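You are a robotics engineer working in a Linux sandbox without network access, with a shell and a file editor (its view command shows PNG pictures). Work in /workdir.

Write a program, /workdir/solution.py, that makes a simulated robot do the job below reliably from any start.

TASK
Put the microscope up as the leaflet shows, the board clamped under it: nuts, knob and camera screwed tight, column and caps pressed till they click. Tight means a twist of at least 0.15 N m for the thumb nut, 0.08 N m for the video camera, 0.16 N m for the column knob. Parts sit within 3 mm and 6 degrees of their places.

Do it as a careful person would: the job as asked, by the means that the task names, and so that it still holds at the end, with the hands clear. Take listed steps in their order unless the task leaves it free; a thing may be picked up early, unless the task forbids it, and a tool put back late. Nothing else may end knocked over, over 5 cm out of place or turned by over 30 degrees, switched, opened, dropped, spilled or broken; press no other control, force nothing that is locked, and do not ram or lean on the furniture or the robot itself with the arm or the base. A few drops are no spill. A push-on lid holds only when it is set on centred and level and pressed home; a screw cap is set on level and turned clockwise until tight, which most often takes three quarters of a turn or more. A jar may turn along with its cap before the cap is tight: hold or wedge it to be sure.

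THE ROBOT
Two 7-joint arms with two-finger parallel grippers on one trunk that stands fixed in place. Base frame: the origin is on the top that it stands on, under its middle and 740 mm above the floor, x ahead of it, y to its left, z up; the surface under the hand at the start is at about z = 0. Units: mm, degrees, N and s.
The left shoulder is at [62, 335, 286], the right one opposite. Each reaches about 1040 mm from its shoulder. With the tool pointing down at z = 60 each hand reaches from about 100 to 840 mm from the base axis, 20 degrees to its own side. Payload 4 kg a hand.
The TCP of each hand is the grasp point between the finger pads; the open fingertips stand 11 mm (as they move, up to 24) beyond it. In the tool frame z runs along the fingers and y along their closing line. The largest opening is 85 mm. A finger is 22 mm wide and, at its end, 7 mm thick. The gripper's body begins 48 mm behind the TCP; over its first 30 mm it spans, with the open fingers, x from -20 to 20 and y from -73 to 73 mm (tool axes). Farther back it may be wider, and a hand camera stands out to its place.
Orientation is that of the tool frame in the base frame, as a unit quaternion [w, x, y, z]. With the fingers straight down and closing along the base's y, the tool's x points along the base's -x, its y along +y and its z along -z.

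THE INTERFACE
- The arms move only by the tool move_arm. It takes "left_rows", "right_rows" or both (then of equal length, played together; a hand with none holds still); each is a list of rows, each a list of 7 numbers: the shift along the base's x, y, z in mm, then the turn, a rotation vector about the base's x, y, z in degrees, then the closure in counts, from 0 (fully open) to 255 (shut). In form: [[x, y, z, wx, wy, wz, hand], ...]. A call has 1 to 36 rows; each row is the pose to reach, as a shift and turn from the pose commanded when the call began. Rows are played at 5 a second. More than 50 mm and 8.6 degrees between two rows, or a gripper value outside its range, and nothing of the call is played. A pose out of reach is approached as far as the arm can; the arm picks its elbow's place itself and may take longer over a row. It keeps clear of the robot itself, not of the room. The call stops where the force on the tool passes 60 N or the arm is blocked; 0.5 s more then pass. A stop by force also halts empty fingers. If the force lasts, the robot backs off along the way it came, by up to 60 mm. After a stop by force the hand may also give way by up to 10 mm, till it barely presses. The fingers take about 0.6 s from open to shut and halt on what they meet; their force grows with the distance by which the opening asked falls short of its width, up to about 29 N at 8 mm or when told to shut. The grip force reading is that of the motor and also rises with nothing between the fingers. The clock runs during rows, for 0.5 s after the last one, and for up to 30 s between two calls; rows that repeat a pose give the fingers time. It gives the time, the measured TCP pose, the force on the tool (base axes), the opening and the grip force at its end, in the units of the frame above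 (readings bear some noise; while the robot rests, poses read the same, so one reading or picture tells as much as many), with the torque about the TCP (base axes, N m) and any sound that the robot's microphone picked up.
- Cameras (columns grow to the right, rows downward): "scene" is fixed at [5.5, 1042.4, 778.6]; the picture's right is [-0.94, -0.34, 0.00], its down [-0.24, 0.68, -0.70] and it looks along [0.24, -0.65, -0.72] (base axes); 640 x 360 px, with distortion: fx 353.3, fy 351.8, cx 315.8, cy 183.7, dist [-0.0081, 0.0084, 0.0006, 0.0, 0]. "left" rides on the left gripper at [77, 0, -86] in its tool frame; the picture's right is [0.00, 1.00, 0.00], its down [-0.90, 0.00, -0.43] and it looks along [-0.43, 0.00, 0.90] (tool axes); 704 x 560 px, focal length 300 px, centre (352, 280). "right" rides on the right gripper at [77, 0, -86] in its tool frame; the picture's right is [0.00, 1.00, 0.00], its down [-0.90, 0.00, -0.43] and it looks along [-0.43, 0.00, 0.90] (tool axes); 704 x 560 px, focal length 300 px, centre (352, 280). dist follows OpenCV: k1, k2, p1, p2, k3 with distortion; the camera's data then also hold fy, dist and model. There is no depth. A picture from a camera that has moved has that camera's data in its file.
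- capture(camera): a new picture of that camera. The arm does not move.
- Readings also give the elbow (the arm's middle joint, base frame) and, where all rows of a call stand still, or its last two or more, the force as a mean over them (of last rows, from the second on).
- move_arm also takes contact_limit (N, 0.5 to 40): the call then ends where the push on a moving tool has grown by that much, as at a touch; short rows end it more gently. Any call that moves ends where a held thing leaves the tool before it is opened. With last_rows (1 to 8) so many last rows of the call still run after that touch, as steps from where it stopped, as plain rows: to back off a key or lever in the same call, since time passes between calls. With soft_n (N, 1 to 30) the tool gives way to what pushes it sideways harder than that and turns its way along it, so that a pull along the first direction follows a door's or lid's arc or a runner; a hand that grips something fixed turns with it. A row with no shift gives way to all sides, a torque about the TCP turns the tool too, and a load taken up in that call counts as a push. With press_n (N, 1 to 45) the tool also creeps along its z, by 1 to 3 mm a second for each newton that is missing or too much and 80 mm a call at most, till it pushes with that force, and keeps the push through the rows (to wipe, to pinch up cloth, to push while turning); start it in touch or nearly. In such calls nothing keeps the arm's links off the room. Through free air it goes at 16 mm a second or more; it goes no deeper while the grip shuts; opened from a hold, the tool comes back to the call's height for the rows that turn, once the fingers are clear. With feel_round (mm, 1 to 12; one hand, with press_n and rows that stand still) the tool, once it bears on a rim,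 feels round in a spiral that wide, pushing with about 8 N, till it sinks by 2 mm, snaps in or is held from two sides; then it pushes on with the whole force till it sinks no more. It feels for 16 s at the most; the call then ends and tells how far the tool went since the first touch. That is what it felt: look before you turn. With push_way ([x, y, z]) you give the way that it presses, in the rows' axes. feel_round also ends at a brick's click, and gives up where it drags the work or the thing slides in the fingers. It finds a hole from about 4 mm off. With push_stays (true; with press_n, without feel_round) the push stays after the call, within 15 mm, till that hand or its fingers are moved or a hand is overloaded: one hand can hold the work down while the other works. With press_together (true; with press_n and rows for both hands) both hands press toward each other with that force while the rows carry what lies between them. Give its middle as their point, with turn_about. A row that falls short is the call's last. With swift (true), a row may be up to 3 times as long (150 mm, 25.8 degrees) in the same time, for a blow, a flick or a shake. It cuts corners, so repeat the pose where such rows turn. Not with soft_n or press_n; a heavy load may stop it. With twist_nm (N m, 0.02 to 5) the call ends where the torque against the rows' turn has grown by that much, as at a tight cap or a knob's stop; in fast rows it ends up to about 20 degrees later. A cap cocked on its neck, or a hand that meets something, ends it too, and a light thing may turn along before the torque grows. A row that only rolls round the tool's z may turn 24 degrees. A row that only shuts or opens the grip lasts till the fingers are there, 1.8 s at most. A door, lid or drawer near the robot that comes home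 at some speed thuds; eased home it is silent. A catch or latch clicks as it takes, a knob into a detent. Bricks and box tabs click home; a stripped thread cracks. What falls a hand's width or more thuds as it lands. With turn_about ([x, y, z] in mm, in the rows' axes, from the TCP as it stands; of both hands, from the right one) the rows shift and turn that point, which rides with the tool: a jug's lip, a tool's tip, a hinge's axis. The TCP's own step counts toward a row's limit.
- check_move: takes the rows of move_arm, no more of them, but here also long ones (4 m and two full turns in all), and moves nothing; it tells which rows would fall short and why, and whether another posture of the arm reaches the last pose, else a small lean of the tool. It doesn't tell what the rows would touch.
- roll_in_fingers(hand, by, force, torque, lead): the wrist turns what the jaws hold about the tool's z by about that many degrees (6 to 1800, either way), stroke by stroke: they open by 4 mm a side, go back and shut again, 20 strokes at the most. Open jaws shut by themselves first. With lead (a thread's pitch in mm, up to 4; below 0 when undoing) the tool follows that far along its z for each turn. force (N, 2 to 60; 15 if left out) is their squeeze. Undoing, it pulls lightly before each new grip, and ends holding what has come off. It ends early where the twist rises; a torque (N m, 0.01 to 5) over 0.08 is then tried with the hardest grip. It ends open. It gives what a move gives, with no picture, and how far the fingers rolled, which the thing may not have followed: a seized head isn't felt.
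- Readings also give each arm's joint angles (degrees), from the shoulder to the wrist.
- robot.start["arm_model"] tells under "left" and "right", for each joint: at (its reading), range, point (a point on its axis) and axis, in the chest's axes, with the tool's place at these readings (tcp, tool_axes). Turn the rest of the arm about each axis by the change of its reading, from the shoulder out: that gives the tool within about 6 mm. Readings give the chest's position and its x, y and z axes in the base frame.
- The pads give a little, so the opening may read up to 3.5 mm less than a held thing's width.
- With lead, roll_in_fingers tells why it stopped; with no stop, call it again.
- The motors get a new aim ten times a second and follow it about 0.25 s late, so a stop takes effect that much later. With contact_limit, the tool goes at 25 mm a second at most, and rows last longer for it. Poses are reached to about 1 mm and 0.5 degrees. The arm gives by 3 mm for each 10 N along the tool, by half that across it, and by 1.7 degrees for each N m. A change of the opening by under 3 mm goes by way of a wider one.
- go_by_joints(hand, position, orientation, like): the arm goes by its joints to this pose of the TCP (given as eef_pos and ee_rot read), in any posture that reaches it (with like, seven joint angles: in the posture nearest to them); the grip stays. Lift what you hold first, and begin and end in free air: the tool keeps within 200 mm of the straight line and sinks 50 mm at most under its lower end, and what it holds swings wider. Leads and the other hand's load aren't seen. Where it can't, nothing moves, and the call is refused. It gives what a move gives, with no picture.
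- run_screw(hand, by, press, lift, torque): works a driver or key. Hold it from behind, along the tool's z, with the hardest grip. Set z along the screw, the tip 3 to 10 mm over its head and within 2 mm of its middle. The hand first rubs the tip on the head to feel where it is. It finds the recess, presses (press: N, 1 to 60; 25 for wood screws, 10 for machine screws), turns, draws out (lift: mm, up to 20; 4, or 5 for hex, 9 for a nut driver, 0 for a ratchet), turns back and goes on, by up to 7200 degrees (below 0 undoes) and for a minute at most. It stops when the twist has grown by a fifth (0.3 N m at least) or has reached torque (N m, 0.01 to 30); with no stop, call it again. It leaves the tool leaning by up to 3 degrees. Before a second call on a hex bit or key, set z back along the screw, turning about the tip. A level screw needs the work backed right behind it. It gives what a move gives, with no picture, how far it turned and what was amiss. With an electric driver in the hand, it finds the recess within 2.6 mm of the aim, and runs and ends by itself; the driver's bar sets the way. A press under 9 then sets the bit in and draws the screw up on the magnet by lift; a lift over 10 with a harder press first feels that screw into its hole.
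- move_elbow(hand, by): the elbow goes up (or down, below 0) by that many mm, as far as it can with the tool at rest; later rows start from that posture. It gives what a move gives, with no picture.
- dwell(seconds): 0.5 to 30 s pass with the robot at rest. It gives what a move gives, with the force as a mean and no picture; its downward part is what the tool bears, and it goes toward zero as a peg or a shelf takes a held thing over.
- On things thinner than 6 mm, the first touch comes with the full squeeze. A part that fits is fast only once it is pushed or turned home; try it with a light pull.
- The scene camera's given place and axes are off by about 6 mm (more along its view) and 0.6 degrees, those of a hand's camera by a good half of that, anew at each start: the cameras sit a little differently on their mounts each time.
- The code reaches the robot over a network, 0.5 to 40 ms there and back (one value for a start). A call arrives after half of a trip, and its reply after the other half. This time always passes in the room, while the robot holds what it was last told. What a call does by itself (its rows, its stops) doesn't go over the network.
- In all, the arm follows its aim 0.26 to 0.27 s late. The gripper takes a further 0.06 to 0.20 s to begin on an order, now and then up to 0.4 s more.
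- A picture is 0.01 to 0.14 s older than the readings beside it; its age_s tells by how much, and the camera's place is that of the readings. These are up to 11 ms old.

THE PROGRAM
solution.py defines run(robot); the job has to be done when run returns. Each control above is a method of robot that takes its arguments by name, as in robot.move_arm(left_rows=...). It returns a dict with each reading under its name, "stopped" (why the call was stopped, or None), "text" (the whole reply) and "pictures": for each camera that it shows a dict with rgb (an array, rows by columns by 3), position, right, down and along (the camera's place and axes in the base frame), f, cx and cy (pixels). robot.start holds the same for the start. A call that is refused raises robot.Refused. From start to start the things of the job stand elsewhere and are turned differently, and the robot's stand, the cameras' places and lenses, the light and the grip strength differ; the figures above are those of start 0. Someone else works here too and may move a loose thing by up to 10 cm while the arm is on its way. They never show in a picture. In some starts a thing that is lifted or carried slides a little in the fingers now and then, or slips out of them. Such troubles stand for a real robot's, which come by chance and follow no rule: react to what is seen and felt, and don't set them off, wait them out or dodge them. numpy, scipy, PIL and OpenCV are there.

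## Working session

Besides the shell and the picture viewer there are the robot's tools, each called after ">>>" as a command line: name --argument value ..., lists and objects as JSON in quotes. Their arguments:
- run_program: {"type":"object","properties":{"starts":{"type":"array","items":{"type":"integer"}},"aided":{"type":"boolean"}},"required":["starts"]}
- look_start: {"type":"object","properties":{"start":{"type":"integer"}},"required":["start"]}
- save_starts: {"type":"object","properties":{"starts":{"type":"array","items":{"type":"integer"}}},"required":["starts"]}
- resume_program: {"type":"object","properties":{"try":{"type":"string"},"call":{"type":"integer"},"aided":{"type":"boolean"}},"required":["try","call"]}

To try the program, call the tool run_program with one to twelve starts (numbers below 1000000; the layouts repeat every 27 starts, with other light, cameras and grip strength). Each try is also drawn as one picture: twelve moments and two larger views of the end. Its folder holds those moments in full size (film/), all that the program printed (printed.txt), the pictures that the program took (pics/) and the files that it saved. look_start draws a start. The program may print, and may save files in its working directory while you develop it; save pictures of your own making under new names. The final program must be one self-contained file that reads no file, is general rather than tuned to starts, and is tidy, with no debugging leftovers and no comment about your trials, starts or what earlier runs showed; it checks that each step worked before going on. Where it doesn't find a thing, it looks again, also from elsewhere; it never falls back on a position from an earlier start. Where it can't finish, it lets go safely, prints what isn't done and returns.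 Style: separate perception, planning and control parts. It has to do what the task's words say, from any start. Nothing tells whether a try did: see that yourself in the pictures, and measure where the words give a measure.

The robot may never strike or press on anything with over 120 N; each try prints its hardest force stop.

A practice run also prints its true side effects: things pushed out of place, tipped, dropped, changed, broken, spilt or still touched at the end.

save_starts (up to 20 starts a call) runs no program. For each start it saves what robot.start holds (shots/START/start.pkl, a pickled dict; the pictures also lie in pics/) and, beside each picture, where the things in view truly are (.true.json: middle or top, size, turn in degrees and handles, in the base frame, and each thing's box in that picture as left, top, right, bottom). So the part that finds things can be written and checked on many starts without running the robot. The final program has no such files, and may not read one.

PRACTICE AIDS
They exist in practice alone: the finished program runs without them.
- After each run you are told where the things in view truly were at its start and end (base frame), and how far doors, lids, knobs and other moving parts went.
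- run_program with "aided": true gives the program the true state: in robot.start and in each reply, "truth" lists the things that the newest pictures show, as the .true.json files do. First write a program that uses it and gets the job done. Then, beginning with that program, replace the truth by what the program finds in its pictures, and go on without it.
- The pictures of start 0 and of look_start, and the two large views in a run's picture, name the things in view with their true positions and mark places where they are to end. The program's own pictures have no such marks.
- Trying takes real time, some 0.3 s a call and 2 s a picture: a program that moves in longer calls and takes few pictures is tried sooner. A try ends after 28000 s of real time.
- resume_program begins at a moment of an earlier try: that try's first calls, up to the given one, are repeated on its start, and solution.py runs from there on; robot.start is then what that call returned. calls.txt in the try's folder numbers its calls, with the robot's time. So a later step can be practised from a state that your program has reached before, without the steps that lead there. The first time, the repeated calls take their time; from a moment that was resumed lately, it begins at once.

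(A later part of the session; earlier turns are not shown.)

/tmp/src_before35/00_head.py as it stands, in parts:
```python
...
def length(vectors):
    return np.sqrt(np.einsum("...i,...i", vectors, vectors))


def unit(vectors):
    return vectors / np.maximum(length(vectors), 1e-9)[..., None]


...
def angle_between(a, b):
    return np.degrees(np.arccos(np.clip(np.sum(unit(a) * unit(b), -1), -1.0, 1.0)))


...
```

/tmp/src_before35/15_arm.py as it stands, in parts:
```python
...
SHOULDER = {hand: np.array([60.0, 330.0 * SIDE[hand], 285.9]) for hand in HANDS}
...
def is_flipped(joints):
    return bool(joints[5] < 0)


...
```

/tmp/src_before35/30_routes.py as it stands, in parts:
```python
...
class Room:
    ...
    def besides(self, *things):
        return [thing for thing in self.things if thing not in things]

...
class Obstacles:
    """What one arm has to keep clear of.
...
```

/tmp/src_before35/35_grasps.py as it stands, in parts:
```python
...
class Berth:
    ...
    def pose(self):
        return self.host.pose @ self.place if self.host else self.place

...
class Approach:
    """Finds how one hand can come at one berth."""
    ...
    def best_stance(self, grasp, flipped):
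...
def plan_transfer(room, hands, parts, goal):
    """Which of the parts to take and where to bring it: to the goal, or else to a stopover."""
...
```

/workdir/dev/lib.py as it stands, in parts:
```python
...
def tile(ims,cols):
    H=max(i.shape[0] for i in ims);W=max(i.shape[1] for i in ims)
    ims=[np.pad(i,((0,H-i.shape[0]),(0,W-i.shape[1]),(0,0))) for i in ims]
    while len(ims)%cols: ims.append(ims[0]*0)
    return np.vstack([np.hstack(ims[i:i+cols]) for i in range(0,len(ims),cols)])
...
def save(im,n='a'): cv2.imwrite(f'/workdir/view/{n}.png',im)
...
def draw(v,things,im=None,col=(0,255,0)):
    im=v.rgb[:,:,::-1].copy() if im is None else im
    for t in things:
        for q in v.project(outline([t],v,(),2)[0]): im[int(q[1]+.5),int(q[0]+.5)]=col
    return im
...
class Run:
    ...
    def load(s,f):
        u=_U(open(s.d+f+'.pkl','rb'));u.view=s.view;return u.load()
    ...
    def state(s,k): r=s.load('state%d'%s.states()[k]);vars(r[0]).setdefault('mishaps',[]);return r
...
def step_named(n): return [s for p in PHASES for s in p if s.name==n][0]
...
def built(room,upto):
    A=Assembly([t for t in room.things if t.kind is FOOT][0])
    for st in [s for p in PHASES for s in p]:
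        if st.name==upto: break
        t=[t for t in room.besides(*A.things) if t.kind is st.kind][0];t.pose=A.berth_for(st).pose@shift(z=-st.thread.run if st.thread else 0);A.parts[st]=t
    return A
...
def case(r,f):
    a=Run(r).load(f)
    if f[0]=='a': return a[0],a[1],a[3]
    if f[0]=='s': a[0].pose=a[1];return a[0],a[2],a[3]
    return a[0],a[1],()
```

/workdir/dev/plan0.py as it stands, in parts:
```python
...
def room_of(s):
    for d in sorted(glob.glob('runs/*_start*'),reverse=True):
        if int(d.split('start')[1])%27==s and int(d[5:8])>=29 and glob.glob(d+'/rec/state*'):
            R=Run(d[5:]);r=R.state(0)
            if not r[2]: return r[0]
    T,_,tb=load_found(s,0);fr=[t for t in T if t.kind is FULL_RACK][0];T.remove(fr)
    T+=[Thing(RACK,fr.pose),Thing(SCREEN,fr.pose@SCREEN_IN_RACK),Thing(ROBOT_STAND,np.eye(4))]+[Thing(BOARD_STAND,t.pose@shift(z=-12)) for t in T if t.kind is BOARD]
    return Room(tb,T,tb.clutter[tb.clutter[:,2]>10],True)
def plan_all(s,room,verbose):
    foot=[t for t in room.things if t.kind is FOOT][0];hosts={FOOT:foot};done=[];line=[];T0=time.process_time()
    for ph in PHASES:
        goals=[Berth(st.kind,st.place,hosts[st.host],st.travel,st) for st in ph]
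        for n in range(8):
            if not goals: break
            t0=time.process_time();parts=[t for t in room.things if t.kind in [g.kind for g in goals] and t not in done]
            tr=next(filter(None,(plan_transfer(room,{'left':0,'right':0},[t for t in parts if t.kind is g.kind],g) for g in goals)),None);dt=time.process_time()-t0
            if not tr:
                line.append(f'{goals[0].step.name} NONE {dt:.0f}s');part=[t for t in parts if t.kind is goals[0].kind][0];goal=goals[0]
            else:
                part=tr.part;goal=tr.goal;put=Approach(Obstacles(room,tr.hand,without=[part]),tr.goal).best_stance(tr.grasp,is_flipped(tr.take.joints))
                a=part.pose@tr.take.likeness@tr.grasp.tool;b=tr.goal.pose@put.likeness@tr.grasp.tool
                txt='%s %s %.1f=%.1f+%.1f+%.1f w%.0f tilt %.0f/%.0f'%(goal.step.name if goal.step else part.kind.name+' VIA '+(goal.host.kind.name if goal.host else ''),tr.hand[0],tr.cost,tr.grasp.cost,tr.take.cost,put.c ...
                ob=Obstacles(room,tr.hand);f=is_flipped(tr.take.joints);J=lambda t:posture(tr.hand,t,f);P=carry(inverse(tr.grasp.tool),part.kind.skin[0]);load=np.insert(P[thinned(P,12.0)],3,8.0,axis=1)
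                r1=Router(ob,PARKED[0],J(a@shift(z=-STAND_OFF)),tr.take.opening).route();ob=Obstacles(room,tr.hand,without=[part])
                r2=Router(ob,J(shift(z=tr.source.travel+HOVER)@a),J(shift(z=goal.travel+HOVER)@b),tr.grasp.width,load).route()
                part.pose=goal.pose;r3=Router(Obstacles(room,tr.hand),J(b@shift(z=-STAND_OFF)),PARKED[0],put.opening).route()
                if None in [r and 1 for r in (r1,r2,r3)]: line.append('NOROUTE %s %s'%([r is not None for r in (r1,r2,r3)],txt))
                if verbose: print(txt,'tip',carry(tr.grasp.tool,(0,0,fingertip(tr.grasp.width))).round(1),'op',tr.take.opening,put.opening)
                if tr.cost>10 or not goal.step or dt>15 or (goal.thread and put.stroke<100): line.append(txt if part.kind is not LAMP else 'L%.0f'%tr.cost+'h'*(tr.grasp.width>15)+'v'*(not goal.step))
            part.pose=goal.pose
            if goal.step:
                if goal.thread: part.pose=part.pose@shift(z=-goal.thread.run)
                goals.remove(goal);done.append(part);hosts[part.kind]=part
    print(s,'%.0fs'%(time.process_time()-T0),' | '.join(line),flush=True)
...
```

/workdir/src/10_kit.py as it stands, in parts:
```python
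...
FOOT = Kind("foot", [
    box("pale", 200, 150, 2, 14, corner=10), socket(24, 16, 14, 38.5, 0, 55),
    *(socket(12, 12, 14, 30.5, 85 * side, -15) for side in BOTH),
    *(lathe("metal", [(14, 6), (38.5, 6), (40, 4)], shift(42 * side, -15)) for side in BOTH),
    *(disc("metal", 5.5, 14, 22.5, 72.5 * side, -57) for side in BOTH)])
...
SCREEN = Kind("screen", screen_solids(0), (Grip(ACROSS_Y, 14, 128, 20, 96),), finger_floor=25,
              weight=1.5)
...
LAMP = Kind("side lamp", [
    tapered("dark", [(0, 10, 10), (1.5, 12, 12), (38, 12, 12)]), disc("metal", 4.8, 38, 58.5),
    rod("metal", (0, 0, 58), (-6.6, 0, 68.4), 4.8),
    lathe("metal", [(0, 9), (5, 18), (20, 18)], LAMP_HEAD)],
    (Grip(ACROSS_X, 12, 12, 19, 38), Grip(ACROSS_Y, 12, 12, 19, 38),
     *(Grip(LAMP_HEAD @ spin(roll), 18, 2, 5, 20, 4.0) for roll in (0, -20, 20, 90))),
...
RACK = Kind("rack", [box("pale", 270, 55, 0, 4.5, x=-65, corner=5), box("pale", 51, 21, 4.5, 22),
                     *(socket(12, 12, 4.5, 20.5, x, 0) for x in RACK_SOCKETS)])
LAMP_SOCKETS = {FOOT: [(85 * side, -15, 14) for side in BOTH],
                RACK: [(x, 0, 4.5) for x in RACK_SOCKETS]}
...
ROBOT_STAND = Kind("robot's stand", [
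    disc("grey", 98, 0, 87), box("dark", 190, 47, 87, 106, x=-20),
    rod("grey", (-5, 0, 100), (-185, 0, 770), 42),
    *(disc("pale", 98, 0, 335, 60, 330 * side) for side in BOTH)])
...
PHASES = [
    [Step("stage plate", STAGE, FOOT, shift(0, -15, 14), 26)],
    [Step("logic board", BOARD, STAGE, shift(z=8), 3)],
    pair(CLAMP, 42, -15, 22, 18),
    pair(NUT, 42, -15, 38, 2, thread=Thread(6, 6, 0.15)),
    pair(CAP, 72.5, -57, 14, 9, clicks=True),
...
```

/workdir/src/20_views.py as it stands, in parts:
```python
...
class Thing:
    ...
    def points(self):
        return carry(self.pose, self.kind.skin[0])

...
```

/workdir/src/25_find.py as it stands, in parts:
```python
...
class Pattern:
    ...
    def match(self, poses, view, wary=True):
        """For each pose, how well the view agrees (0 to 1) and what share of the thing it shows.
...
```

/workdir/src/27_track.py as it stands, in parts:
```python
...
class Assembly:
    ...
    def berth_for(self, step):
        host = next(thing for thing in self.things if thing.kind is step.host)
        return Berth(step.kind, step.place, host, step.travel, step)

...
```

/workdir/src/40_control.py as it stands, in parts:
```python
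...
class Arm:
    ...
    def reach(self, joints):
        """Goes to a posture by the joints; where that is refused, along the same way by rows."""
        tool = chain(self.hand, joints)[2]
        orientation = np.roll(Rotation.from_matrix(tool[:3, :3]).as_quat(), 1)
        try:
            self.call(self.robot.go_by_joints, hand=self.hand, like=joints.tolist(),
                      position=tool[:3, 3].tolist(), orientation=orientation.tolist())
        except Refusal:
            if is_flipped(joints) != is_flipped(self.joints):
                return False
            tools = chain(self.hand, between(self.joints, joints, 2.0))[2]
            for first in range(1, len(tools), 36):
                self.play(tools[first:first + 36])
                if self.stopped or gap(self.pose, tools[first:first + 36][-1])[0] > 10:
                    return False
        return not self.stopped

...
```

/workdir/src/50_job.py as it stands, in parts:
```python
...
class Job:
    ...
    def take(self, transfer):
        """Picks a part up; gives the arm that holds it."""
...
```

View /workdir/view/a.png

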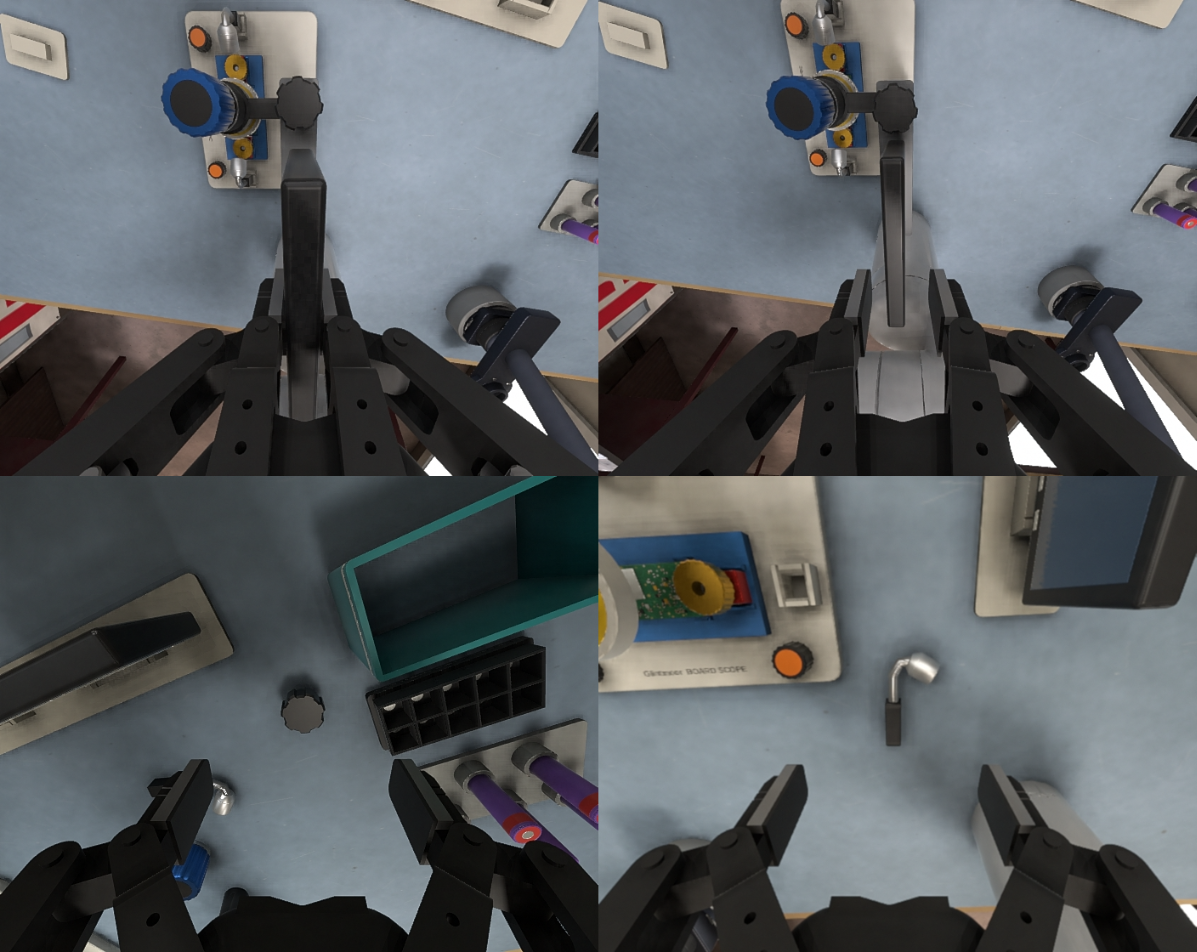

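```bash
cd /workdir && ./sm 035_start317 "== screen call" | head -28; echo; ./sm 035_start297 "== right side lamp" | grep -v "measure\|exact" | cut -c1-135 | head -64
```

```text
== screen call 1141 t 2197 cpu 131
 PLAN screen left cost 2.5 w 14 z [12 0 -99] tip [-12.5 0 56.1] from [467.6 -82 60.8] 4s
 again v103 screen True marks 0.91 0.91 0.91 delta [0.5 -0.2 -0.4 -0.1 0.5 0.4]
 held v104 screen True marks 0.86 0.90 0.87 0.86 delta [-0.2 0.1 0.3 0 0.3 0.1]
 measure v104 foot True marks 0.52 0.08 delta [1.2 0.3 0 0 0 -0.3]
 exact screen bracket [0 -0.5 0 0 0 -0.2]
 lowered screen to 1.0 side [0.3 1.2]
 measure v105 foot True marks 0.50 0.09 delta [0 -0.4 0 0 0 0.2]
 exact screen bracket [-1.3 0 0 0 0 -0.1]
 sits v105 screen True marks 0.86 0.86 0.86 0.83 0.84 delta [-0.6 0.2 0 1.2 5 -0.4]
screen: the part doesn't sit in its place
== screen call 1174 t 2264 cpu 136
 PLAN screen left cost 2.2 w 14 z [12 0 -99] tip [-26.3 0 78.1] from [151.8 304.6 203.4] 1s
 again v106 screen True marks 0.83 0.75 0.82 delta [-3.2 0.7 -0.3 0.6 -0.2 -0]
 held v107 screen True marks 0.66 0.78 0.78 0.80 delta [13.7 -0.7 -8.8 -0.4 -10.1 0.1]
 held v108 screen True marks 0.73 0.80 0.80 0.79 delta [-0.6 -0.1 0.2 0 0.4 -0.3]
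 measure v108 foot True marks 0.50 0.23 0.09 delta [0.1 0.3 0 0 0 -0]
 exact screen bracket [-1 -0.1 0 0 0 -0.1]
 lowered screen to 8.9 side [-0.3 -4.8]
 held v109 screen True marks 0.67 0.78 0.84 0.80 delta [14.9 -0.1 0.6 -0.1 -10.7 0.1]
 held v110 screen True marks 0.66 0.78 0.76 0.76 delta [18.2 -0.1 -5 -0.1 -13.2 0.1]
 measure v110 foot True marks 0.49 0.27 0.09 delta [-0.5 -0.3 0 0 0 -0.1]
 held v111 screen True marks 0.82 0.71 0.76 0.80 delta [-3.5 0.1 -0.2 0 2.1 0.1]
 measure v111 foot True marks 0.55 0.25 delta [0.7 0.6 0 0 0 -0.1]
 exact screen bracket [0.5 0.1 0 0 0 -0.1]
 lowered screen to 7.3 side [0.6 0.1]
 measure v112 foot True marks 0.55 0.25 delta [0.2 -0.9 0 0 0 -0.1]
 exact screen bracket [0.3 -0.3 0 0 0 -0.6]

== right side lamp call 1002 t 1809 cpu 94
 PLAN right side lamp VIA [472.2 90.7 4.5] right cost 15.7 w 12 z [0 -82 -57] tip [0 -0.1 28] from [251.5 -2.5 8] 24s
 again v86 side lamp True marks 0.47 0.05 delta [-1.7 -0.5 1.2 -0.1 1 -1.9]
 held v87 side lamp True marks 0.49 0.49 0.49 0.48 delta [0.2 0.2 0.6 0.2 -0.5 -0.5]
 lowered side lamp to 2.6 side [-3.5 10.3]
== right side lamp call 1038 t 1904 cpu 118
 PLAN right side lamp left cost 6.4 w 12 z [-71 0 -71] tip [-3.1 0 26.8] from [472.5 81.5 43.9] 2s
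 sits v88 side lamp True marks 0.46 0.47 0.47 0.43 0.43 delta [0.4 -0.2 0 -1.5 -3.4 -1.6]
 again v88 side lamp True marks delta [0.4 -0.2 0 -1.5 -3.4 -1.6]
 held v89 side lamp True marks 0.38 0.43 0.42 0.42 delta [-1 0 0.4 0.4 1.8 0]
 lowered side lamp to -0.1 side [0.1 -5.5]
 sits v90 side lamp False marks 0.08 0.08 0.08 0.07 0.07 delta [3.3 -0.3 0 0 0.3 0]
right side lamp: the part isn't to be seen in its place
== right side lamp call 1074 t 1971 cpu 122
 fallen v94 x4 0.28 [298 235 28] [9 0 4]; 0.24 [559 179 69] [-10 0 -2]; 51s
 fallen v98 x4 0.44 [297 234 24] [8 0 6]; 0.44 [297 234 25] [8 0 6]; 13s
 SEEK side lamp [296.3 241.9 53.2] v98 (array([297.3, 233.7, 24.5]), array([0.8, 0 , 0.6]))
 PLAN right side lamp VIA [472.2 90.7 4.5] right cost 17.6 w 12 z [0 -82 -57] tip [0 0.1 28] from [553.5 31.3 8.3] 16s
 again v99 side lamp True marks 0.50 0.04 delta [-1.5 -0.1 2.6 0.3 1.2 -1.9]
 held v100 side lamp True marks 0.39 0.38 0.39 0.38 delta [0.1 0 -0.2 -0.1 -0.1 0.5]
 lowered side lamp to 19.3 side [-1.3 0.5]
 held v101 side lamp True marks 0.37 0.37 0.37 0.37 delta [0 -0.2 0.2 -0.2 0.1 0.4]
 lowered side lamp to 19.1 side [-0.1 0.6]
 held v102 side lamp True marks 0.39 0.39 0.37 0.39 delta [-0.1 -0.1 0.1 -0.2 0.1 0.2]
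 lowered side lamp to 19.3 side [-1.3 0.6]
right side lamp: the part doesn't go into its place
 held v103 side lamp True marks 0.39 0.39 0.39 0.39 delta [-0.1 0 0.2 -0.1 0.1 0.1]
 lowered side lamp to 19.3 side [0.3 0.4]
 held v104 side lamp True marks 0.39 0.39 0.39 0.39 delta [0 0.2 0.3 0.2 0.1 0.2]
 lowered side lamp to 19.5 side [-0.5 0.6]
 held v105 side lamp True marks 0.38 0.38 0.38 0.37 delta [0 0 0 -0.1 0 0.1]
 lowered side lamp to 19.2 side [-0.6 1.4]
 held v106 side lamp True marks 0.44 0.44 0.44 0.43 delta [-0.1 0.1 0.2 0.1 0.2 0.2]
 lowered side lamp to 19.4 side [-1 0.1]
 held v107 side lamp True marks 0.45 0.45 0.44 0.43 delta [0 0 0.1 -0.2 0.1 0]
 lowered side lamp to 19.4 side [1.8 -0.9]
 held v108 side lamp True marks 0.45 0.45 0.45 0.44 delta [0 0 0.1 0 0 -0]
 lowered side lamp to 19.3 side [0.9 -0.4]
== right side lamp call 1241 t 2434 cpu 207
 fallen v112 x4 0.40 [353 -72 219] [-10 1 -2]; 0.36 [345 -72 208] [0 10 0]; 58s
 fallen v116 x4 5s
 fallen v120 x4 0.18 [333 -231 14] [-10 0 -2]; 5s
 fallen v123 x3 0.20 [478 138 60] [-1 2 10]; 18s
 fallen v127 x4 0.50 [473 128 32] [9 0 4]; 0.49 [473 128 32] [9 0 4]; 14s
 SEEK side lamp [474 141.7 63] v127 (array([473.1, 128 , 32.4]), array([0.9, 0 , 0.4]))
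 PLAN right side lamp left cost 5.1 w 12 z [-71 0 -71] tip [-5 0 26.8] from [473.1 128 32.4] 1s
 again v128 side lamp True marks 0.50 0.11 delta [-0.6 -0.7 -0.8 -0.8 1.1 0.7]
 held v129 side lamp True marks 0.53 0.54 0.54 0.52 delta [-0.4 0.1 0 0.2 0.7 0.1]
 lowered side lamp to 7.9 side [1.3 1.5]
 sits v130 side lamp True marks 0.49 0.48 0.49 0.52 0.21 delta [0.2 0 0 -0.1 -1.8 0.6]
right side lamp: done
== left side lamp call 1326 t 2712 cpu 315
left side lamp: no hand can bring the part to its place
== screen call 1326 t 2712 cpu 322
 PLAN screen left cost 0.8 w 14 z [0 0 -100] tip [0 0 38] from [472 -19.4 60.8] 1s
 again v131 screen True marks 0.53 0.61 0.86 delta [-10.4 -1.8 0.4 -0.9 0.1 -179.8]
screen: the part lies differently than it was seen
== screen call 1331 t 2727 cpu 323
 PLAN screen left cost 0.9 w 14 z [0 0 -100] tip [0 0 38] from [470.4 -9.4 61.2] 1s
 again v132 screen True marks 0.86 0.83 0.87 delta [0.7 -0.3 -0.3 -0.2 -0.2 -0.4]
screen: the screen doesn't come free
== screen call 1344 t 2751 cpu 324
 PLAN screen left cost 1.0 w 14 z [0 0 -100] tip [0 0 38] from [469.7 -8.4 61.1] 1s
 again v133 screen True marks 0.70 0.78 0.78 delta [0.5 -0.9 0.6 0 0.9 0]
```

```bash
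cd /workdir && ./lg 035_start297 1022 1037 125;./lg 035_start297 1055 1072 125; ./lg 035_start317 1164 1173 125; python -c "
exec(open('dev/lib.py').read())
ims=[]
for r,f in (('035_start297','held87'),('035_start297','held89'),('035_start297','sits90'),('035_start317','sits105')):
    t,v,sc=case(r,f);R=Run(r);room=R.state(-9 if r[-3:]=='297' else -7)[0];ims.append(draw(v,[t]+[x for x in room.things if x.kind in (RACK,FOOT,ROBOT_STAND)]))
save(cv2.resize(tile(ims,2),None,fx=.9,fy=.9))"
```

```text
 #1022 1872 r 1x[0.4 0.3 -0.1 -0.2 0.1 0.1 255] -> [453.1 90.8 68.8] F [0.4 0.4 -1.1] Tz 0.03 op 11.9 g22 q3 0 
 #1023 1873 r 1x[-0.6 -0.1 -0.8 0 -0.1 0.1 255] -> [451.4 91.4 67.2] F [-0.4 0.1 -0.1] Tz -0.04 op 11.9 g22 q3 0 
 #1024 1874 r 1x[0.5 -0.5 0.2 0 0 0.1 255] -> [451.7 89.7 66.8] F [-0.5 0.8 -0.4] Tz -0.01 op 11.9 g22 q3 0 
 #1025 1874 r 1x[0.3 0.6 0.5 0 -0.1 -0.1 255] -> [453.1 90.3 68] F [0.4 0.3 -0.4] Tz 0.00 op 11.9 g22 q3 0 
 #1026 1875 r 1x[-0.6 0.2 -0.3 0 -0.1 -0.3 255] -> [451.7 91.1 67] F [0.2 0.1 -1.1] Tz -0.03 op 11.9 g21 q3 0 
 #1027 1876 r 1x[0.3 -0.3 0.3 0 -0.1 0.1 255] -> [451.7 90.8 66.9] F [-0.4 1.4 0.6] Tz 0.01 op 11.9 g21 q3 0 
 #1028 1878 r 9x[0 0 -10.4 0 0 0 255] conta=3.5 -> [452.5 91.3 62.6] F [-0.5 -0.3 1.3] Tz 0.01 op 11.9 g22 q3 0 TOUCH 
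 #1029 1879 r 6x[0 -0.3 -6.1 0 0 0 255] conta=3.5 -> [452.2 90.7 61.6] F [0.5 0 0.1] Tz -0.02 op 11.9 g23 q3 0 TOUCH 
 #1030 1880 r 5x[0.1 -0.2 -5.1 0 0 0 255] conta=3.5 -> [452.2 90.7 61.7] F [-0.6 -0.5 -0.6] Tz -0.02 op 11.9 g22 q3 0 TOUCH 
 #1031 1893 r 6x[0 0 0 0 0 0 255] press=8.0 feel_=4 -> [447.4 100.7 48.3] F [-5 -4.8 9.4] Tz -0.09 op 11.9 g22 q3 -1 
 #1032 1895 r 6x[0 0 0 0 0 0 255] press=1.0 -> [448.7 100.9 48.9] F [-0.9 -1.5 0] Tz -0.04 op 11.9 g22 q3 -1 
 #1033 1896 r 14x[0 0 -15.9 0 0 0 255] conta=3.5 -> [448.6 100.9 48.5] F [-0.2 -0.4 0.1] Tz -0.01 op 11.9 g22 q3 -1 TOUCH 
 #1034 1898 r 6x[0 0 0 0 0 0 255] press=8.0 -> [448.7 101 48.3] F [-3.7 -4.1 7.7] Tz -0.03 op 11.9 g22 q3 -1 
 #1035 1899 r 6x[0 0 0 0 0 0 255] press=1.0 -> [448.7 100.9 48.6] F [0.6 -1 0.8] Tz 0.00 op 11.9 g22 q3 -1 
 lowered side lamp to 2.6 side [-3.5 10.3]
 #1036 1901 r 6x[0 0 0 0 0 0 255] press=1.0 -> [448.7 100.9 48.6] F [0 -0.5 0.9] Tz 0.03 op 11.9 g22 q3 -1 
 #1037 1902 r 1x[0 0 0 0 0 0 171] -> [448.6 100.9 48.4] F [-0.8 -0.2 0.1] Tz 0.01 op 28.1 g0 q3 -1 
 #1055 1935 l 4x[0.2 -2.8 -2.6 0 0.1 -0.1 171] conta=3.5 -> [472.6 102.1 49.6] F [-0.7 -0.4 -0.4] Tz 0.02 op 27.6 g0 q3 -4 
 #1056 1936 l 1x[0 0 0 0 0 0 255] -> [472.3 102 49.6] F [-0.5 -1.6 0.2] Tz 0.02 op 12.1 g22 q3 -4 
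 #1057 1940 l 15x[0 0 58 0 0 0 255] conta=9.0 -> [471.9 102.8 106.8] F [-1 0.4 -0.5] Tz -0.01 op 12.1 g22 q3 -2 
 #1058 1943 r J secon=3.0 -> [-44.9 -621.5 452] F [0 -1.1 -0.4] Tz 0.01 op 28.1 g0 q3 12 
 #1059 1944 l J -> [471.6 101.8 130.1] F [0.7 -0.3 0] Tz -0.02 op 12.1 g22 q3 -1 
 #1060 1947 l J -> [258.9 131.5 91.7] F [0.7 -0.1 -0.6] Tz 0.01 op 12.1 g22 q3 0 
 #1061 1950 l J -> [295.5 225.3 129.6] F [-0.6 -0.4 0] Tz 0.01 op 12.1 g22 q3 -1 
 #1062 1951 l J -> [296.7 225.5 116.4] F [-0.3 0 -1] Tz -0.03 op 12.1 g22 q3 -1 
 held v89 side lamp True marks 0.38 0.43 0.42 0.42 delta [-1 0 0.4 0.4 1.8 0]
 measure v89 foot True marks 0.59 0.07 delta [1.6 -0.6 0 0 0 0.2]
 #1064 1952 l 2x[0.8 -0.3 -21.7 -2.1 0.2 0.1 255] -> [297.4 225.3 94.9] F [0.1 0.4 -0.9] Tz 0.02 op 12.1 g22 q3 -1 
 #1065 1954 l 4x[0.1 -0.1 -15.2 0.2 0.1 0.1 255] conta=3.5 -> [297.1 225.2 80.7] F [-0.7 0.1 -0.3] Tz 0.01 op 12.1 g22 q3 -1 
 #1066 1954 l 1x[0.3 0 -0.6 0.2 0.1 0.1 255] -> [297.2 225.2 79.3] F [-0.3 -0.2 -0.2] Tz 0.00 op 12.1 g22 q3 -1 
 #1067 1956 l 9x[0 0 -10.6 0 0 0 255] conta=3.5 -> [297.7 225.4 74.1] F [0.1 -0.4 0] Tz 0.02 op 12.1 g22 q3 -1 TOUCH 
 #1068 1957 l 5x[0.1 0 -5.4 0 0 0 255] conta=3.5 -> [297.7 225.3 74.1] F [0.1 0.5 0.2] Tz -0.02 op 12.1 g22 q3 -1 TOUCH 
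 #1069 1964 l 6x[0 0 0 0 0 0 255] press=8.0 feel_=4 -> [297.7 219.7 58.1] F [-0.7 0 1.5] Tz 0.00 op 12.1 g22 q3 -1 it sank an
 #1070 1966 l 6x[0 0 0 0 0 0 255] press=1.0 -> [297.6 219.7 58.1] F [-0.7 -0.4 0.5] Tz 0.01 op 12.1 g22 q3 -1 
 lowered side lamp to -0.1 side [0.1 -5.5]
 #1071 1968 l 6x[0 0 0 0 0 0 255] press=1.0 -> [297.6 219.6 58.1] F [0.2 0.4 1.1] Tz -0.01 op 12.1 g22 q3 -1 
 #1072 1969 l 1x[0 0 0 0 0 0 171] -> [297.6 219.7 58.1] F [-0.4 -0.7 -0.1] Tz -0.03 op 27.9 g0 q3 -1 
 #1164 2250 l 2x[1.3 2 -22.3 0.4 0 -0.8 255] -> [156 285.7 264.9] F [-0.4 -0.3 -1.1] Tz 0.00 op 14.2 g37 q3 1 
 #1165 2252 l 4x[0 -0.4 -14.8 0.1 0.2 0.2 255] conta=3.5 -> [155.8 284.5 250.8] F [-1.1 0.3 -2.4] Tz 0.02 op 14.2 g37 q3 0 
 #1166 2252 l 1x[0.2 0.5 -0.5 -0.2 0 0.1 255] -> [155.8 284.6 249.9] F [1.2 -0.4 -1.5] Tz 0.01 op 14.2 g36 q3 0 
 #1167 2253 l 1x[0.2 0.5 0.1 -0.2 0 0.1 255] -> [156.4 285.3 250] F [-0.9 0.3 -1.2] Tz 0.02 op 14.2 g37 q3 1 
 #1168 2256 l 10x[0 0 -10.9 0 0 0 255] conta=3.5 -> [156 285.5 239] F [-0.7 1.1 -0.7] Tz -0.01 op 14.2 g37 q3 1 
 #1169 2256 l 1x[0 0 -3.9 0 0 0 255] conta=3.5 -> [156.3 285.4 235.9] F [-0.5 2.3 -1.1] Tz 0.02 op 14.2 g36 q3 1 
 #1170 2258 l 17x[0 0 -19.8 0 0 0 255] conta=3.5 -> [156.3 286.5 230.1] F [-0.9 1.3 -0.3] Tz -0.06 op 14.2 g37 q3 1 TOUCH 
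 lowered screen to 1.0 side [0.3 1.2]
 #1171 2260 l 6x[0 0 0 0 0 0 255] press=1.0 -> [156.5 286.2 230.1] F [-1.2 2.4 0.6] Tz 0.01 op 14.2 g36 q3 1 
 #1172 2261 l 1x[0 0 0 0 0 0 165] -> [157.1 285.6 230.2] F [-0.2 0.1 0.1] Tz 0.00 op 30.5 g0 q3 1 
 #1173 2264 l 9x[2.2 -9 69.4 0 0 0 165] -> [158.2 276.8 299.9] F [-1.2 0.5 -0.2] Tz 0.00 op 30.5 g0 q3 0 
 measure v105 foot True marks 0.50 0.09 delta [0 -0.4 0 0 0 0.2]
 exact screen bracket [-1.3 0 0 0 0 -0.1]
 sits v105 screen True marks 0.86 0.86 0.86 0.83 0.84 delta [-0.6 0.2 0 1.2 5 -0.4]
screen: the part doesn't sit in its place
== screen call 1174 t 2264 cpu 136
 PLAN screen left cost 2.2 w 14 z [12 0 -99] tip [-26.3 0 78.1] from [151.8 304.6 203.4] 1s
```

View /workdir/view/a.png

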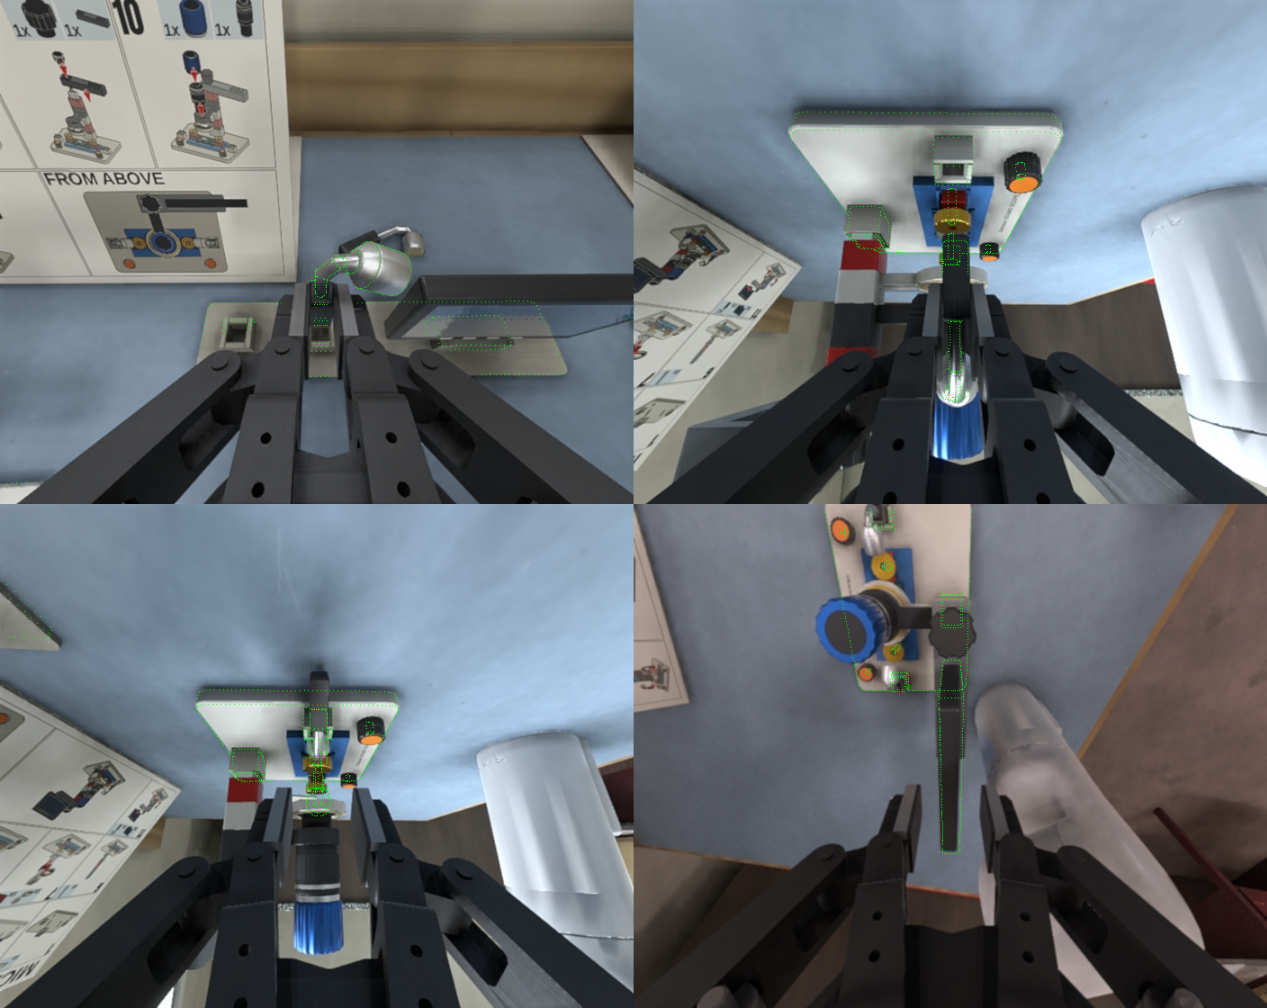

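```bash
cd /workdir && cat > dev/ins.py <<'E'
exec(open('dev/lib.py').read())
import re,collections
S=collections.defaultdict(list);L=[]
for f in sorted(glob.glob('runs/%s*/log.txt'%sys.argv[1])):
    feel=0;R=Run(f.split('/')[1]);touch=0
    for l in open(f):
        if 'PLAN' in l: plan=l
        m=re.match(r' +held v(\d+)',l)
        if m: n=m[1];feel=0;touch=0
        feel+='feel_' in l;touch+='TOUCH' in l
        m=re.match(r' +lowered (.*) to (\S+) side \[(.*)\]',l)
        if m:
            side=length(np.array(m[3].split(),float));S[m[1]].append((feel,float(m[2]),side))
            if m[1]=='side lamp' and not re.search(r'VIA.* [46]\.\d\]',plan):
                p=R.load('v'+n);t=R.load('v'+n)[2][p[0]][1];ang=angle_between(unit(t[:3,3]-p[1]['position']),-Z)
                L.append((round(ang),re.search(r'w \d+ z \[.*?\]',plan)[0].replace('.','').replace('  ',' '),touch,feel,float(m[2]),round(side,1)))
for k,v in S.items(): print(k,len(v),'felt:',' '.join('%.0f/%.0f'%x[1:] for x in v if x[0]))
print(';  '.join(' '.join(map(str,x)) for x in sorted(L)))
E
python dev/ins.py 03; ./sm 035_start299 "lower spacer: the column" | grep -v "measure\|exact" | cut -c1-125 | head -24
```

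```text
stage plate 30 felt: 
logic board 29 felt: 0/1 1/1 1/1
board clamp 59 felt: 0/2 1/4 1/1 1/3 1/1 2/3 1/0 0/1 1/1 1/2 0/0 -0/1
thumb nut 56 felt: -2/2 0/1 -0/1 -1/1 3/1 1/1
dimmer cap 54 felt: 0/2 1/0 -0/1 1/1 -0/1 1/1 2/1 1/1 1/1 2/2 1/1 -0/1 0/2 1/1 0/2
column 27 felt: -0/3 -1/0 -1/2 -1/1 0/3 -0/1 -0/2 -0/1 -0/2 1/0 -1/1 -0/2 -0/3
column spacer 60 felt: 1/3 6/0 0/1 0/1 0/1 24/2 0/1 -0/2 0/1 8/0 1/0 8/2 109/3 111/3 9/1 7/1 0/0
ring light 29 felt: -0/1 1/1 80/3 12/2 1/0 1/1 1/1 1/1 1/1
lens arm 29 felt: 0/1 -0/1 -1/2 -0/1
screen bracket 28 felt: -2/1 0/0 0/1 -2/2
column knob 31 felt: 2/8 -3/8 2/3 2/1 2/5
zoom lens 26 felt: -1/1
video camera 26 felt: 
side lamp 117 felt: -1/1 -0/3 -1/3 -25/7 -1/4 -0/1 -0/1 -0/1 -1/2 -0/1 -5/7 0/1 4/2 2/1 -0/2 1/1 3/1 1/1 -4/8 2/2 0/7 -4/6 3/11 -0/6 19/1 19/1 19/1 19/0 20/1 19/2 19/1 19/2 19/1 8/2 -1/2 -0/2 -3/3 -1/3 1/3 -2/4 -0/1 -0/1 -0/3
screen 41 felt: -3/4 -3/2 9/5 7/9
2 w 12 z [ -0 -71 -71] 2 1 -0.5 1.5;  3 w 12 z [ -0 -71 -71] 1 1 -1.8 4.1;  3 w 12 z [-71  0 -71] 2 1 -0.9 3.4;  4 w 12 z [ -0 -71 -71] 2 0 2.1 0.5;  4 w 12 z [ -0 -71 -71] 2 1 -1.0 2.3;  6 w 12 z [-57  0 -82] 3 1 2.9 0.9;  13 w 12 z [ -0 -82 -57] 1 0 0.4 0.3;  13 w 12 z [ -0 -82 -57] 1 0 1.2 0.4;  13 w 12 z [ -0 -82 -57] 1 0 1.4 0.4;  13 w 12 z [ -0 -82 -57] 3 0 3.0 1.5;  14 w 12 z [ -0 -82 -57] 1 0 0.9 0.9;  14 w 12 z [ -0 -82 -57] 4 0 3.5 2.1;  22 w 12 z [ -0 -91 -42] 2 0 2.2 0.4;  24 w 12 z [ -0 -91 -42] 1 0 1.5 0.7;  38 w 18 z [ 6 31 -95] 1 0 1.2 0.6;  39 w 18 z [ 6 31 -95] 1 0 1.5 0.4;  41 w 12 z [  0  0 -100] 1 0 -0.3 0.7;  41 w 12 z [  0  0 -100] 2 0 -0.8 0.8;  42 w 12 z [  0  0 -100] 1 0 -0.1 0.6;  42 w 12 z [  0  0 -100] 3 0 -0.5 1.0;  42 w 12 z [  0  0 -100] 3 1 -0.2 2.7;  42 w 12 z [  0  0 -100] 5 3 4.4 1.5;  43 w 12 z [  0  0 -100] 1 0 0.2 0.6;  48 w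 18 z [-11 28 -95] 1 0 0.4 0.8;  48 w 18 z [-11 28 -95] 1 0 1.2 0.7;  48 w 18 z [-11 28 -95] 1 1 -5.3 6.8;  48 w 18 z [-11 28 -95] 2 1 -24.8 6.6;  48 w 18 z [-11 28 -95] 2 1 -4.0 7.9;  48 w 18 z [-11 28 -95] 2 1 -0.2 1.2;  48 w 18 z [-11 28 -95] 2 1 1.8 0.9;  49 w 18 z [-11 28 -95] 1 0 0.0 0.8;  51 w 18 z [ 6 31 -95] 1 0 -0.3 0.3;  56 w 12 z [-26  0 -97] 2 0 -0.2 1.6;  67 w 12 z [ -0 -42 -91] 2 0 0.7 0.2;  74 w 12 z [ -0 -57 -82] 3 1 1.4 1.3;  76 w 12 z [ -0 -57 -82] 2 1 -2.7 3.2;  77 w 12 z [ -0 -57 -82] 1 0 -0.4 1.2;  77 w 12 z [ -0 -57 -82] 1 0 0.4 0.7;  77 w 12 z [ -0 -57 -82] 2 1 -0.1 1.8;  77 w 12 z [-57  0 -82] 1 0 -0.2 0.2;  77 w 12 z [-57  0 -82] 2 1 -0.8 3.9;  77 w 12 z [-57  0 -82] 2 1 -0.5 0.9;  77 w 12 z [-57  0 -82] 2 1 -0.3 0.5;  77 w 12 z [-57  0 -82] 2 1 -0.3 1.3;  77 w 12 z [-57  0 -82] 3 0 1.1 2.1;  78 w 12 z [ -0 -57 -82] 1 0 -0.2 0.7;  86 w 12 z [-71  0 -71] 4 2 7.9 2.0;  87 w 12 z [ 0 71 -71] 2 1 -0.2 0.7;  87 w 12 z [-71  0 -71] 1 0 -0.3 0.8;  87 w 12 z [-71  0 -71] 1 0 0.5 0.4;  87 w 12 z [-71  0 -71] 1 0 0.6 0.5;  87 w 12 z [-71  0 -71] 1 0 0.8 1.0;  87 w 12 z [-71  0 -71] 2 0 0.8 0.7;  87 w 12 z [-71  0 -71] 2 1 -0.7 3.4;  87 w 12 z [-71  0 -71] 2 1 -0.1 5.5;  87 w 12 z [-71  0 -71] 2 1 0.8 0.6;  88 w 12 z [ -0 -71 -71] 2 1 -0.2 1.2;  88 w 12 z [-71  0 -71] 1 0 0.2 0.9;  88 w 12 z [-71  0 -71] 1 0 0.7 0.4;  96 w 12 z [ -0 -82 -57] 2 1 -0.1 3.0;  96 w 12 z [ -0 -82 -57] 4 0 1.8 1.2;  97 w 12 z [ -0 -82 -57] 2 1 -0.7 1.4;  97 w 12 z [ -0 -82 -57] 2 1 0.0 1.3;  97 w 12 z [-82  0 -57] 3 0 0.4 1.2;  98 w 12 z [ -0 -82 -57] 2 1 -0.6 2.1
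lower spacer: the column spacer slipped out of the fingers
== lower spacer call 610 t 1098 cpu 67
 fallen v60 x4 0.82 [560 90 12] [0 0 10]; 0.82 [560 90 12] [0 0 10]; 3s
 fallen v64 x4 0.84 [559 91 12] [0 0 10]; 0.83 [559 91 12] [0 0 10]; 2s
 SEEK column spacer [555.7 102.7 55.2] v64 (array([558.9, 90.6, 12]), array([0., 0., 1]))
 PLAN lower spacer left cost 4.7 w 36 z [0 42 -91] tip [0 0.2 7.7] from [478.2 213.3 12] 7s
 again v65 column spacer True marks 0.88 0.87 delta [-0.8 1.6 0 0 0 0.4]
 held v66 column spacer True marks 0.50 0.64 0.34 0.67 delta [0 6.1 -2.9 24.5 0 -0]
 held v67 column spacer True marks 0.51 0.64 0.74 0.72 delta [0 6.1 -2.8 24.4 0 -0]
 held v68 column spacer True marks 0.60 0.52 0.52 0.72 delta [0 0.4 -3 1.3 0 0]
 lowered column spacer to 108.7 side [-2.9 -1.1]
 held v69 column spacer True marks 0.47 0.37 0.18 0.31 delta [0 0.2 1.5 0.4 0 -0]
 lowered column spacer to 109.9 side [-2.3 -0.8]
 held v70 column spacer True marks 0.70 0.20 0.20 0.20 delta [0 2 -0.1 6.1 0 0]
 held v71 column spacer True marks 0.44 0.20 0.20 0.14 delta [0 0.2 1.2 0.6 0 0]
 lowered column spacer to 111.0 side [-3.2 -0.3]
lower spacer: the part doesn't go into its place
== lower spacer call 715 t 1331 cpu 83
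 fallen v75 x4 0.72 [317 -187 171] [0 -3 10]; 0.71 [317 -187 172] [0 3 10]; 5s
 fallen v79 x4 0.72 [317 -188 171] [0 -3 10]; 0.28 [317 -188 179] [0 0 10]; 3s
 SEEK column spacer [316.8 -187.9 166.7] v79 (array([316.7, -187.7, 171]), array([0 , -0.3, 1]))
 PLAN lower spacer right cost 3.8 w 36 z [0 42 -91] tip [0 0.2 7.7] from [316.7 -187.7 171] 8s
 again v80 column spacer True marks 0.83 0.83 delta [-0.1 0.2 -0.5 -0.9 -1.3 -0.4]
 held v81 column spacer True marks 0.88 0.88 0.88 0.88 delta [-0.1 0.1 0.7 0.2 -0.2 0.1]
```

```bash
cd /workdir && cat > dev/plan1.py <<'E'
exec(open('/workdir/dev/plan0.py').read().split('def plan_all')[0])
LAMP_SOCKETS.pop(RACK,0) if isinstance(LAMP_SOCKETS,dict) else 0
for s in map(int,sys.argv[1:]):
    room=room_of(s);A=built(room,'right side lamp');line=[];T0=time.process_time()
    P=Thing(SCREEN,A.berth_for(step_named('screen')).pose).points
    line.append('base %.0f other %.0f'%(min(length((P-S)[:,:2]).min() for S in SHOULDER.values()),cKDTree(room.points([t for t in room.things if t.kind.grips or t.kind is FOOT])).query(P)[0].min()))
    goals=[A.berth_for(st) for st in PHASES[-1][:2]];no=0
    for n in range(9):
        if not goals or no>1: break
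        tr=plan_transfer(room,{'left':0,'right':0},[t for t in room.besides(*A.things) if t.kind is LAMP],goals[0])
        if not tr: line.append('NONE');no+=1;goals.reverse();continue
        put=Approach(Obstacles(room,tr.hand,without=[tr.part]),tr.goal).best_stance(tr.grasp,is_flipped(tr.take.joints))
        ang=angle_between(unit((tr.goal.pose@tr.grasp.tool)[:3,:3]@(-77,0,86)),-Z)
        line.append('%.0f'%tr.cost+'h'*(tr.grasp.width>15)+('!' if tr.goal.step else 'S' if tr.goal.host else 't')+'(%.0f)'%ang);tr.part.pose=tr.goal.pose
        if tr.goal.step: A.parts[tr.goal.step]=tr.part;goals.pop(0)
    print(s,'%.0fs'%(time.process_time()-T0),' '.join(line),flush=True)
E
(timeout 560 python dev/plan1.py $(seq 0 2 26) > /tmp/o1 2>&1 & timeout 560 python dev/plan1.py $(seq 1 2 26) > /tmp/o2 2>&1; wait); sort -n /tmp/o1 /tmp/o2
```

```text
0 42s base 299 other 168 22S(13) 13S(57) 6!(87) 16S(23) 5!(57)
1 9s base 293 other 238 15S(3) 6!(87) 11t(47) 7!(77)
2 45s base 250 other 194 23t(44) 19S(77) 8!(87) 14S(23) 4!(57)
3 35s base 366 other 198 22S(97) 13S(67) 7h!(48) 16t(40) 11!(67)
4 10s base 271 other 193 14t(37) 9!(67) 23ht(42) 11!(67)
5 44s base 190 other 97 21S(97) 13!(7) 13S(13) 4!(57)
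6 25s base 135 other 87 21S(97) 9h!(48) 10!(13)
7 11s base 127 other 78 15S(13) 7h!(48) 11!(13)
8 12s base 259 other 112 15S(97) 7!(77) 7!(3)
9 39s base 383 other 181 23S(23) 12S(67) 7h!(48) 16t(51) 12!(67)
10 34s base 260 other 191 22t(40) 17S(77) 7h!(48) 13S(97) 4!(57)
11 33s base 291 other 178 24t(47) 19S(77) 7h!(48) 14t(40) 10!(77)
12 11s base 311 other 120 17S(13) 7h!(48) 10t(40) 6!(97)
13 17s base 292 other 144 18S(3) 6!(87) NONE NONE
14 33s base 207 other 110 22t(47) 17S(97) 9h!(39) 11!(77)
15 20s base 237 other 166 18S(23) 10!(7) 20S(97) 10h!(85)
16 8s base 79 other 30 15S(97) 7h!(48) 11t(37) 6!(97)
17 27s base 202 other 153 21t(37) 16S(13) 7h!(48) 14t(69) 6!(13)
18 18s base 318 other 173 19S(97) 10!(7) 21t(40) 15S(97) 6!(57)
19 35s base 377 other 174 22S(23) 12t(0) 5!(97) 18t(44) 14S(77) 4!(57)
20 8s base 73 other 24 18S(97) 8!(97) 11t(44) 7!(13)
21 25s base 300 other 251 24t(44) 19S(97) 6!(87) 15t(37) 11!(97)
22 10s base 353 other 155 17S(87) 6!(87) 16t(33) 7!(77)
23 7s base 56 other 7 19S(23) 6!(87) 10t(40) 6!(97)
24 59s base 274 other 181 34t(19) 21S(97) 12S(57) 6!(87) 24ht(49) 13S(97) 4!(57)
25 11s base 354 other 172 15S(3) 7!(77) 14t(37) 9!(67)
26 37s base 212 other 80 24S(23) 9h!(51) 9!(23)
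```

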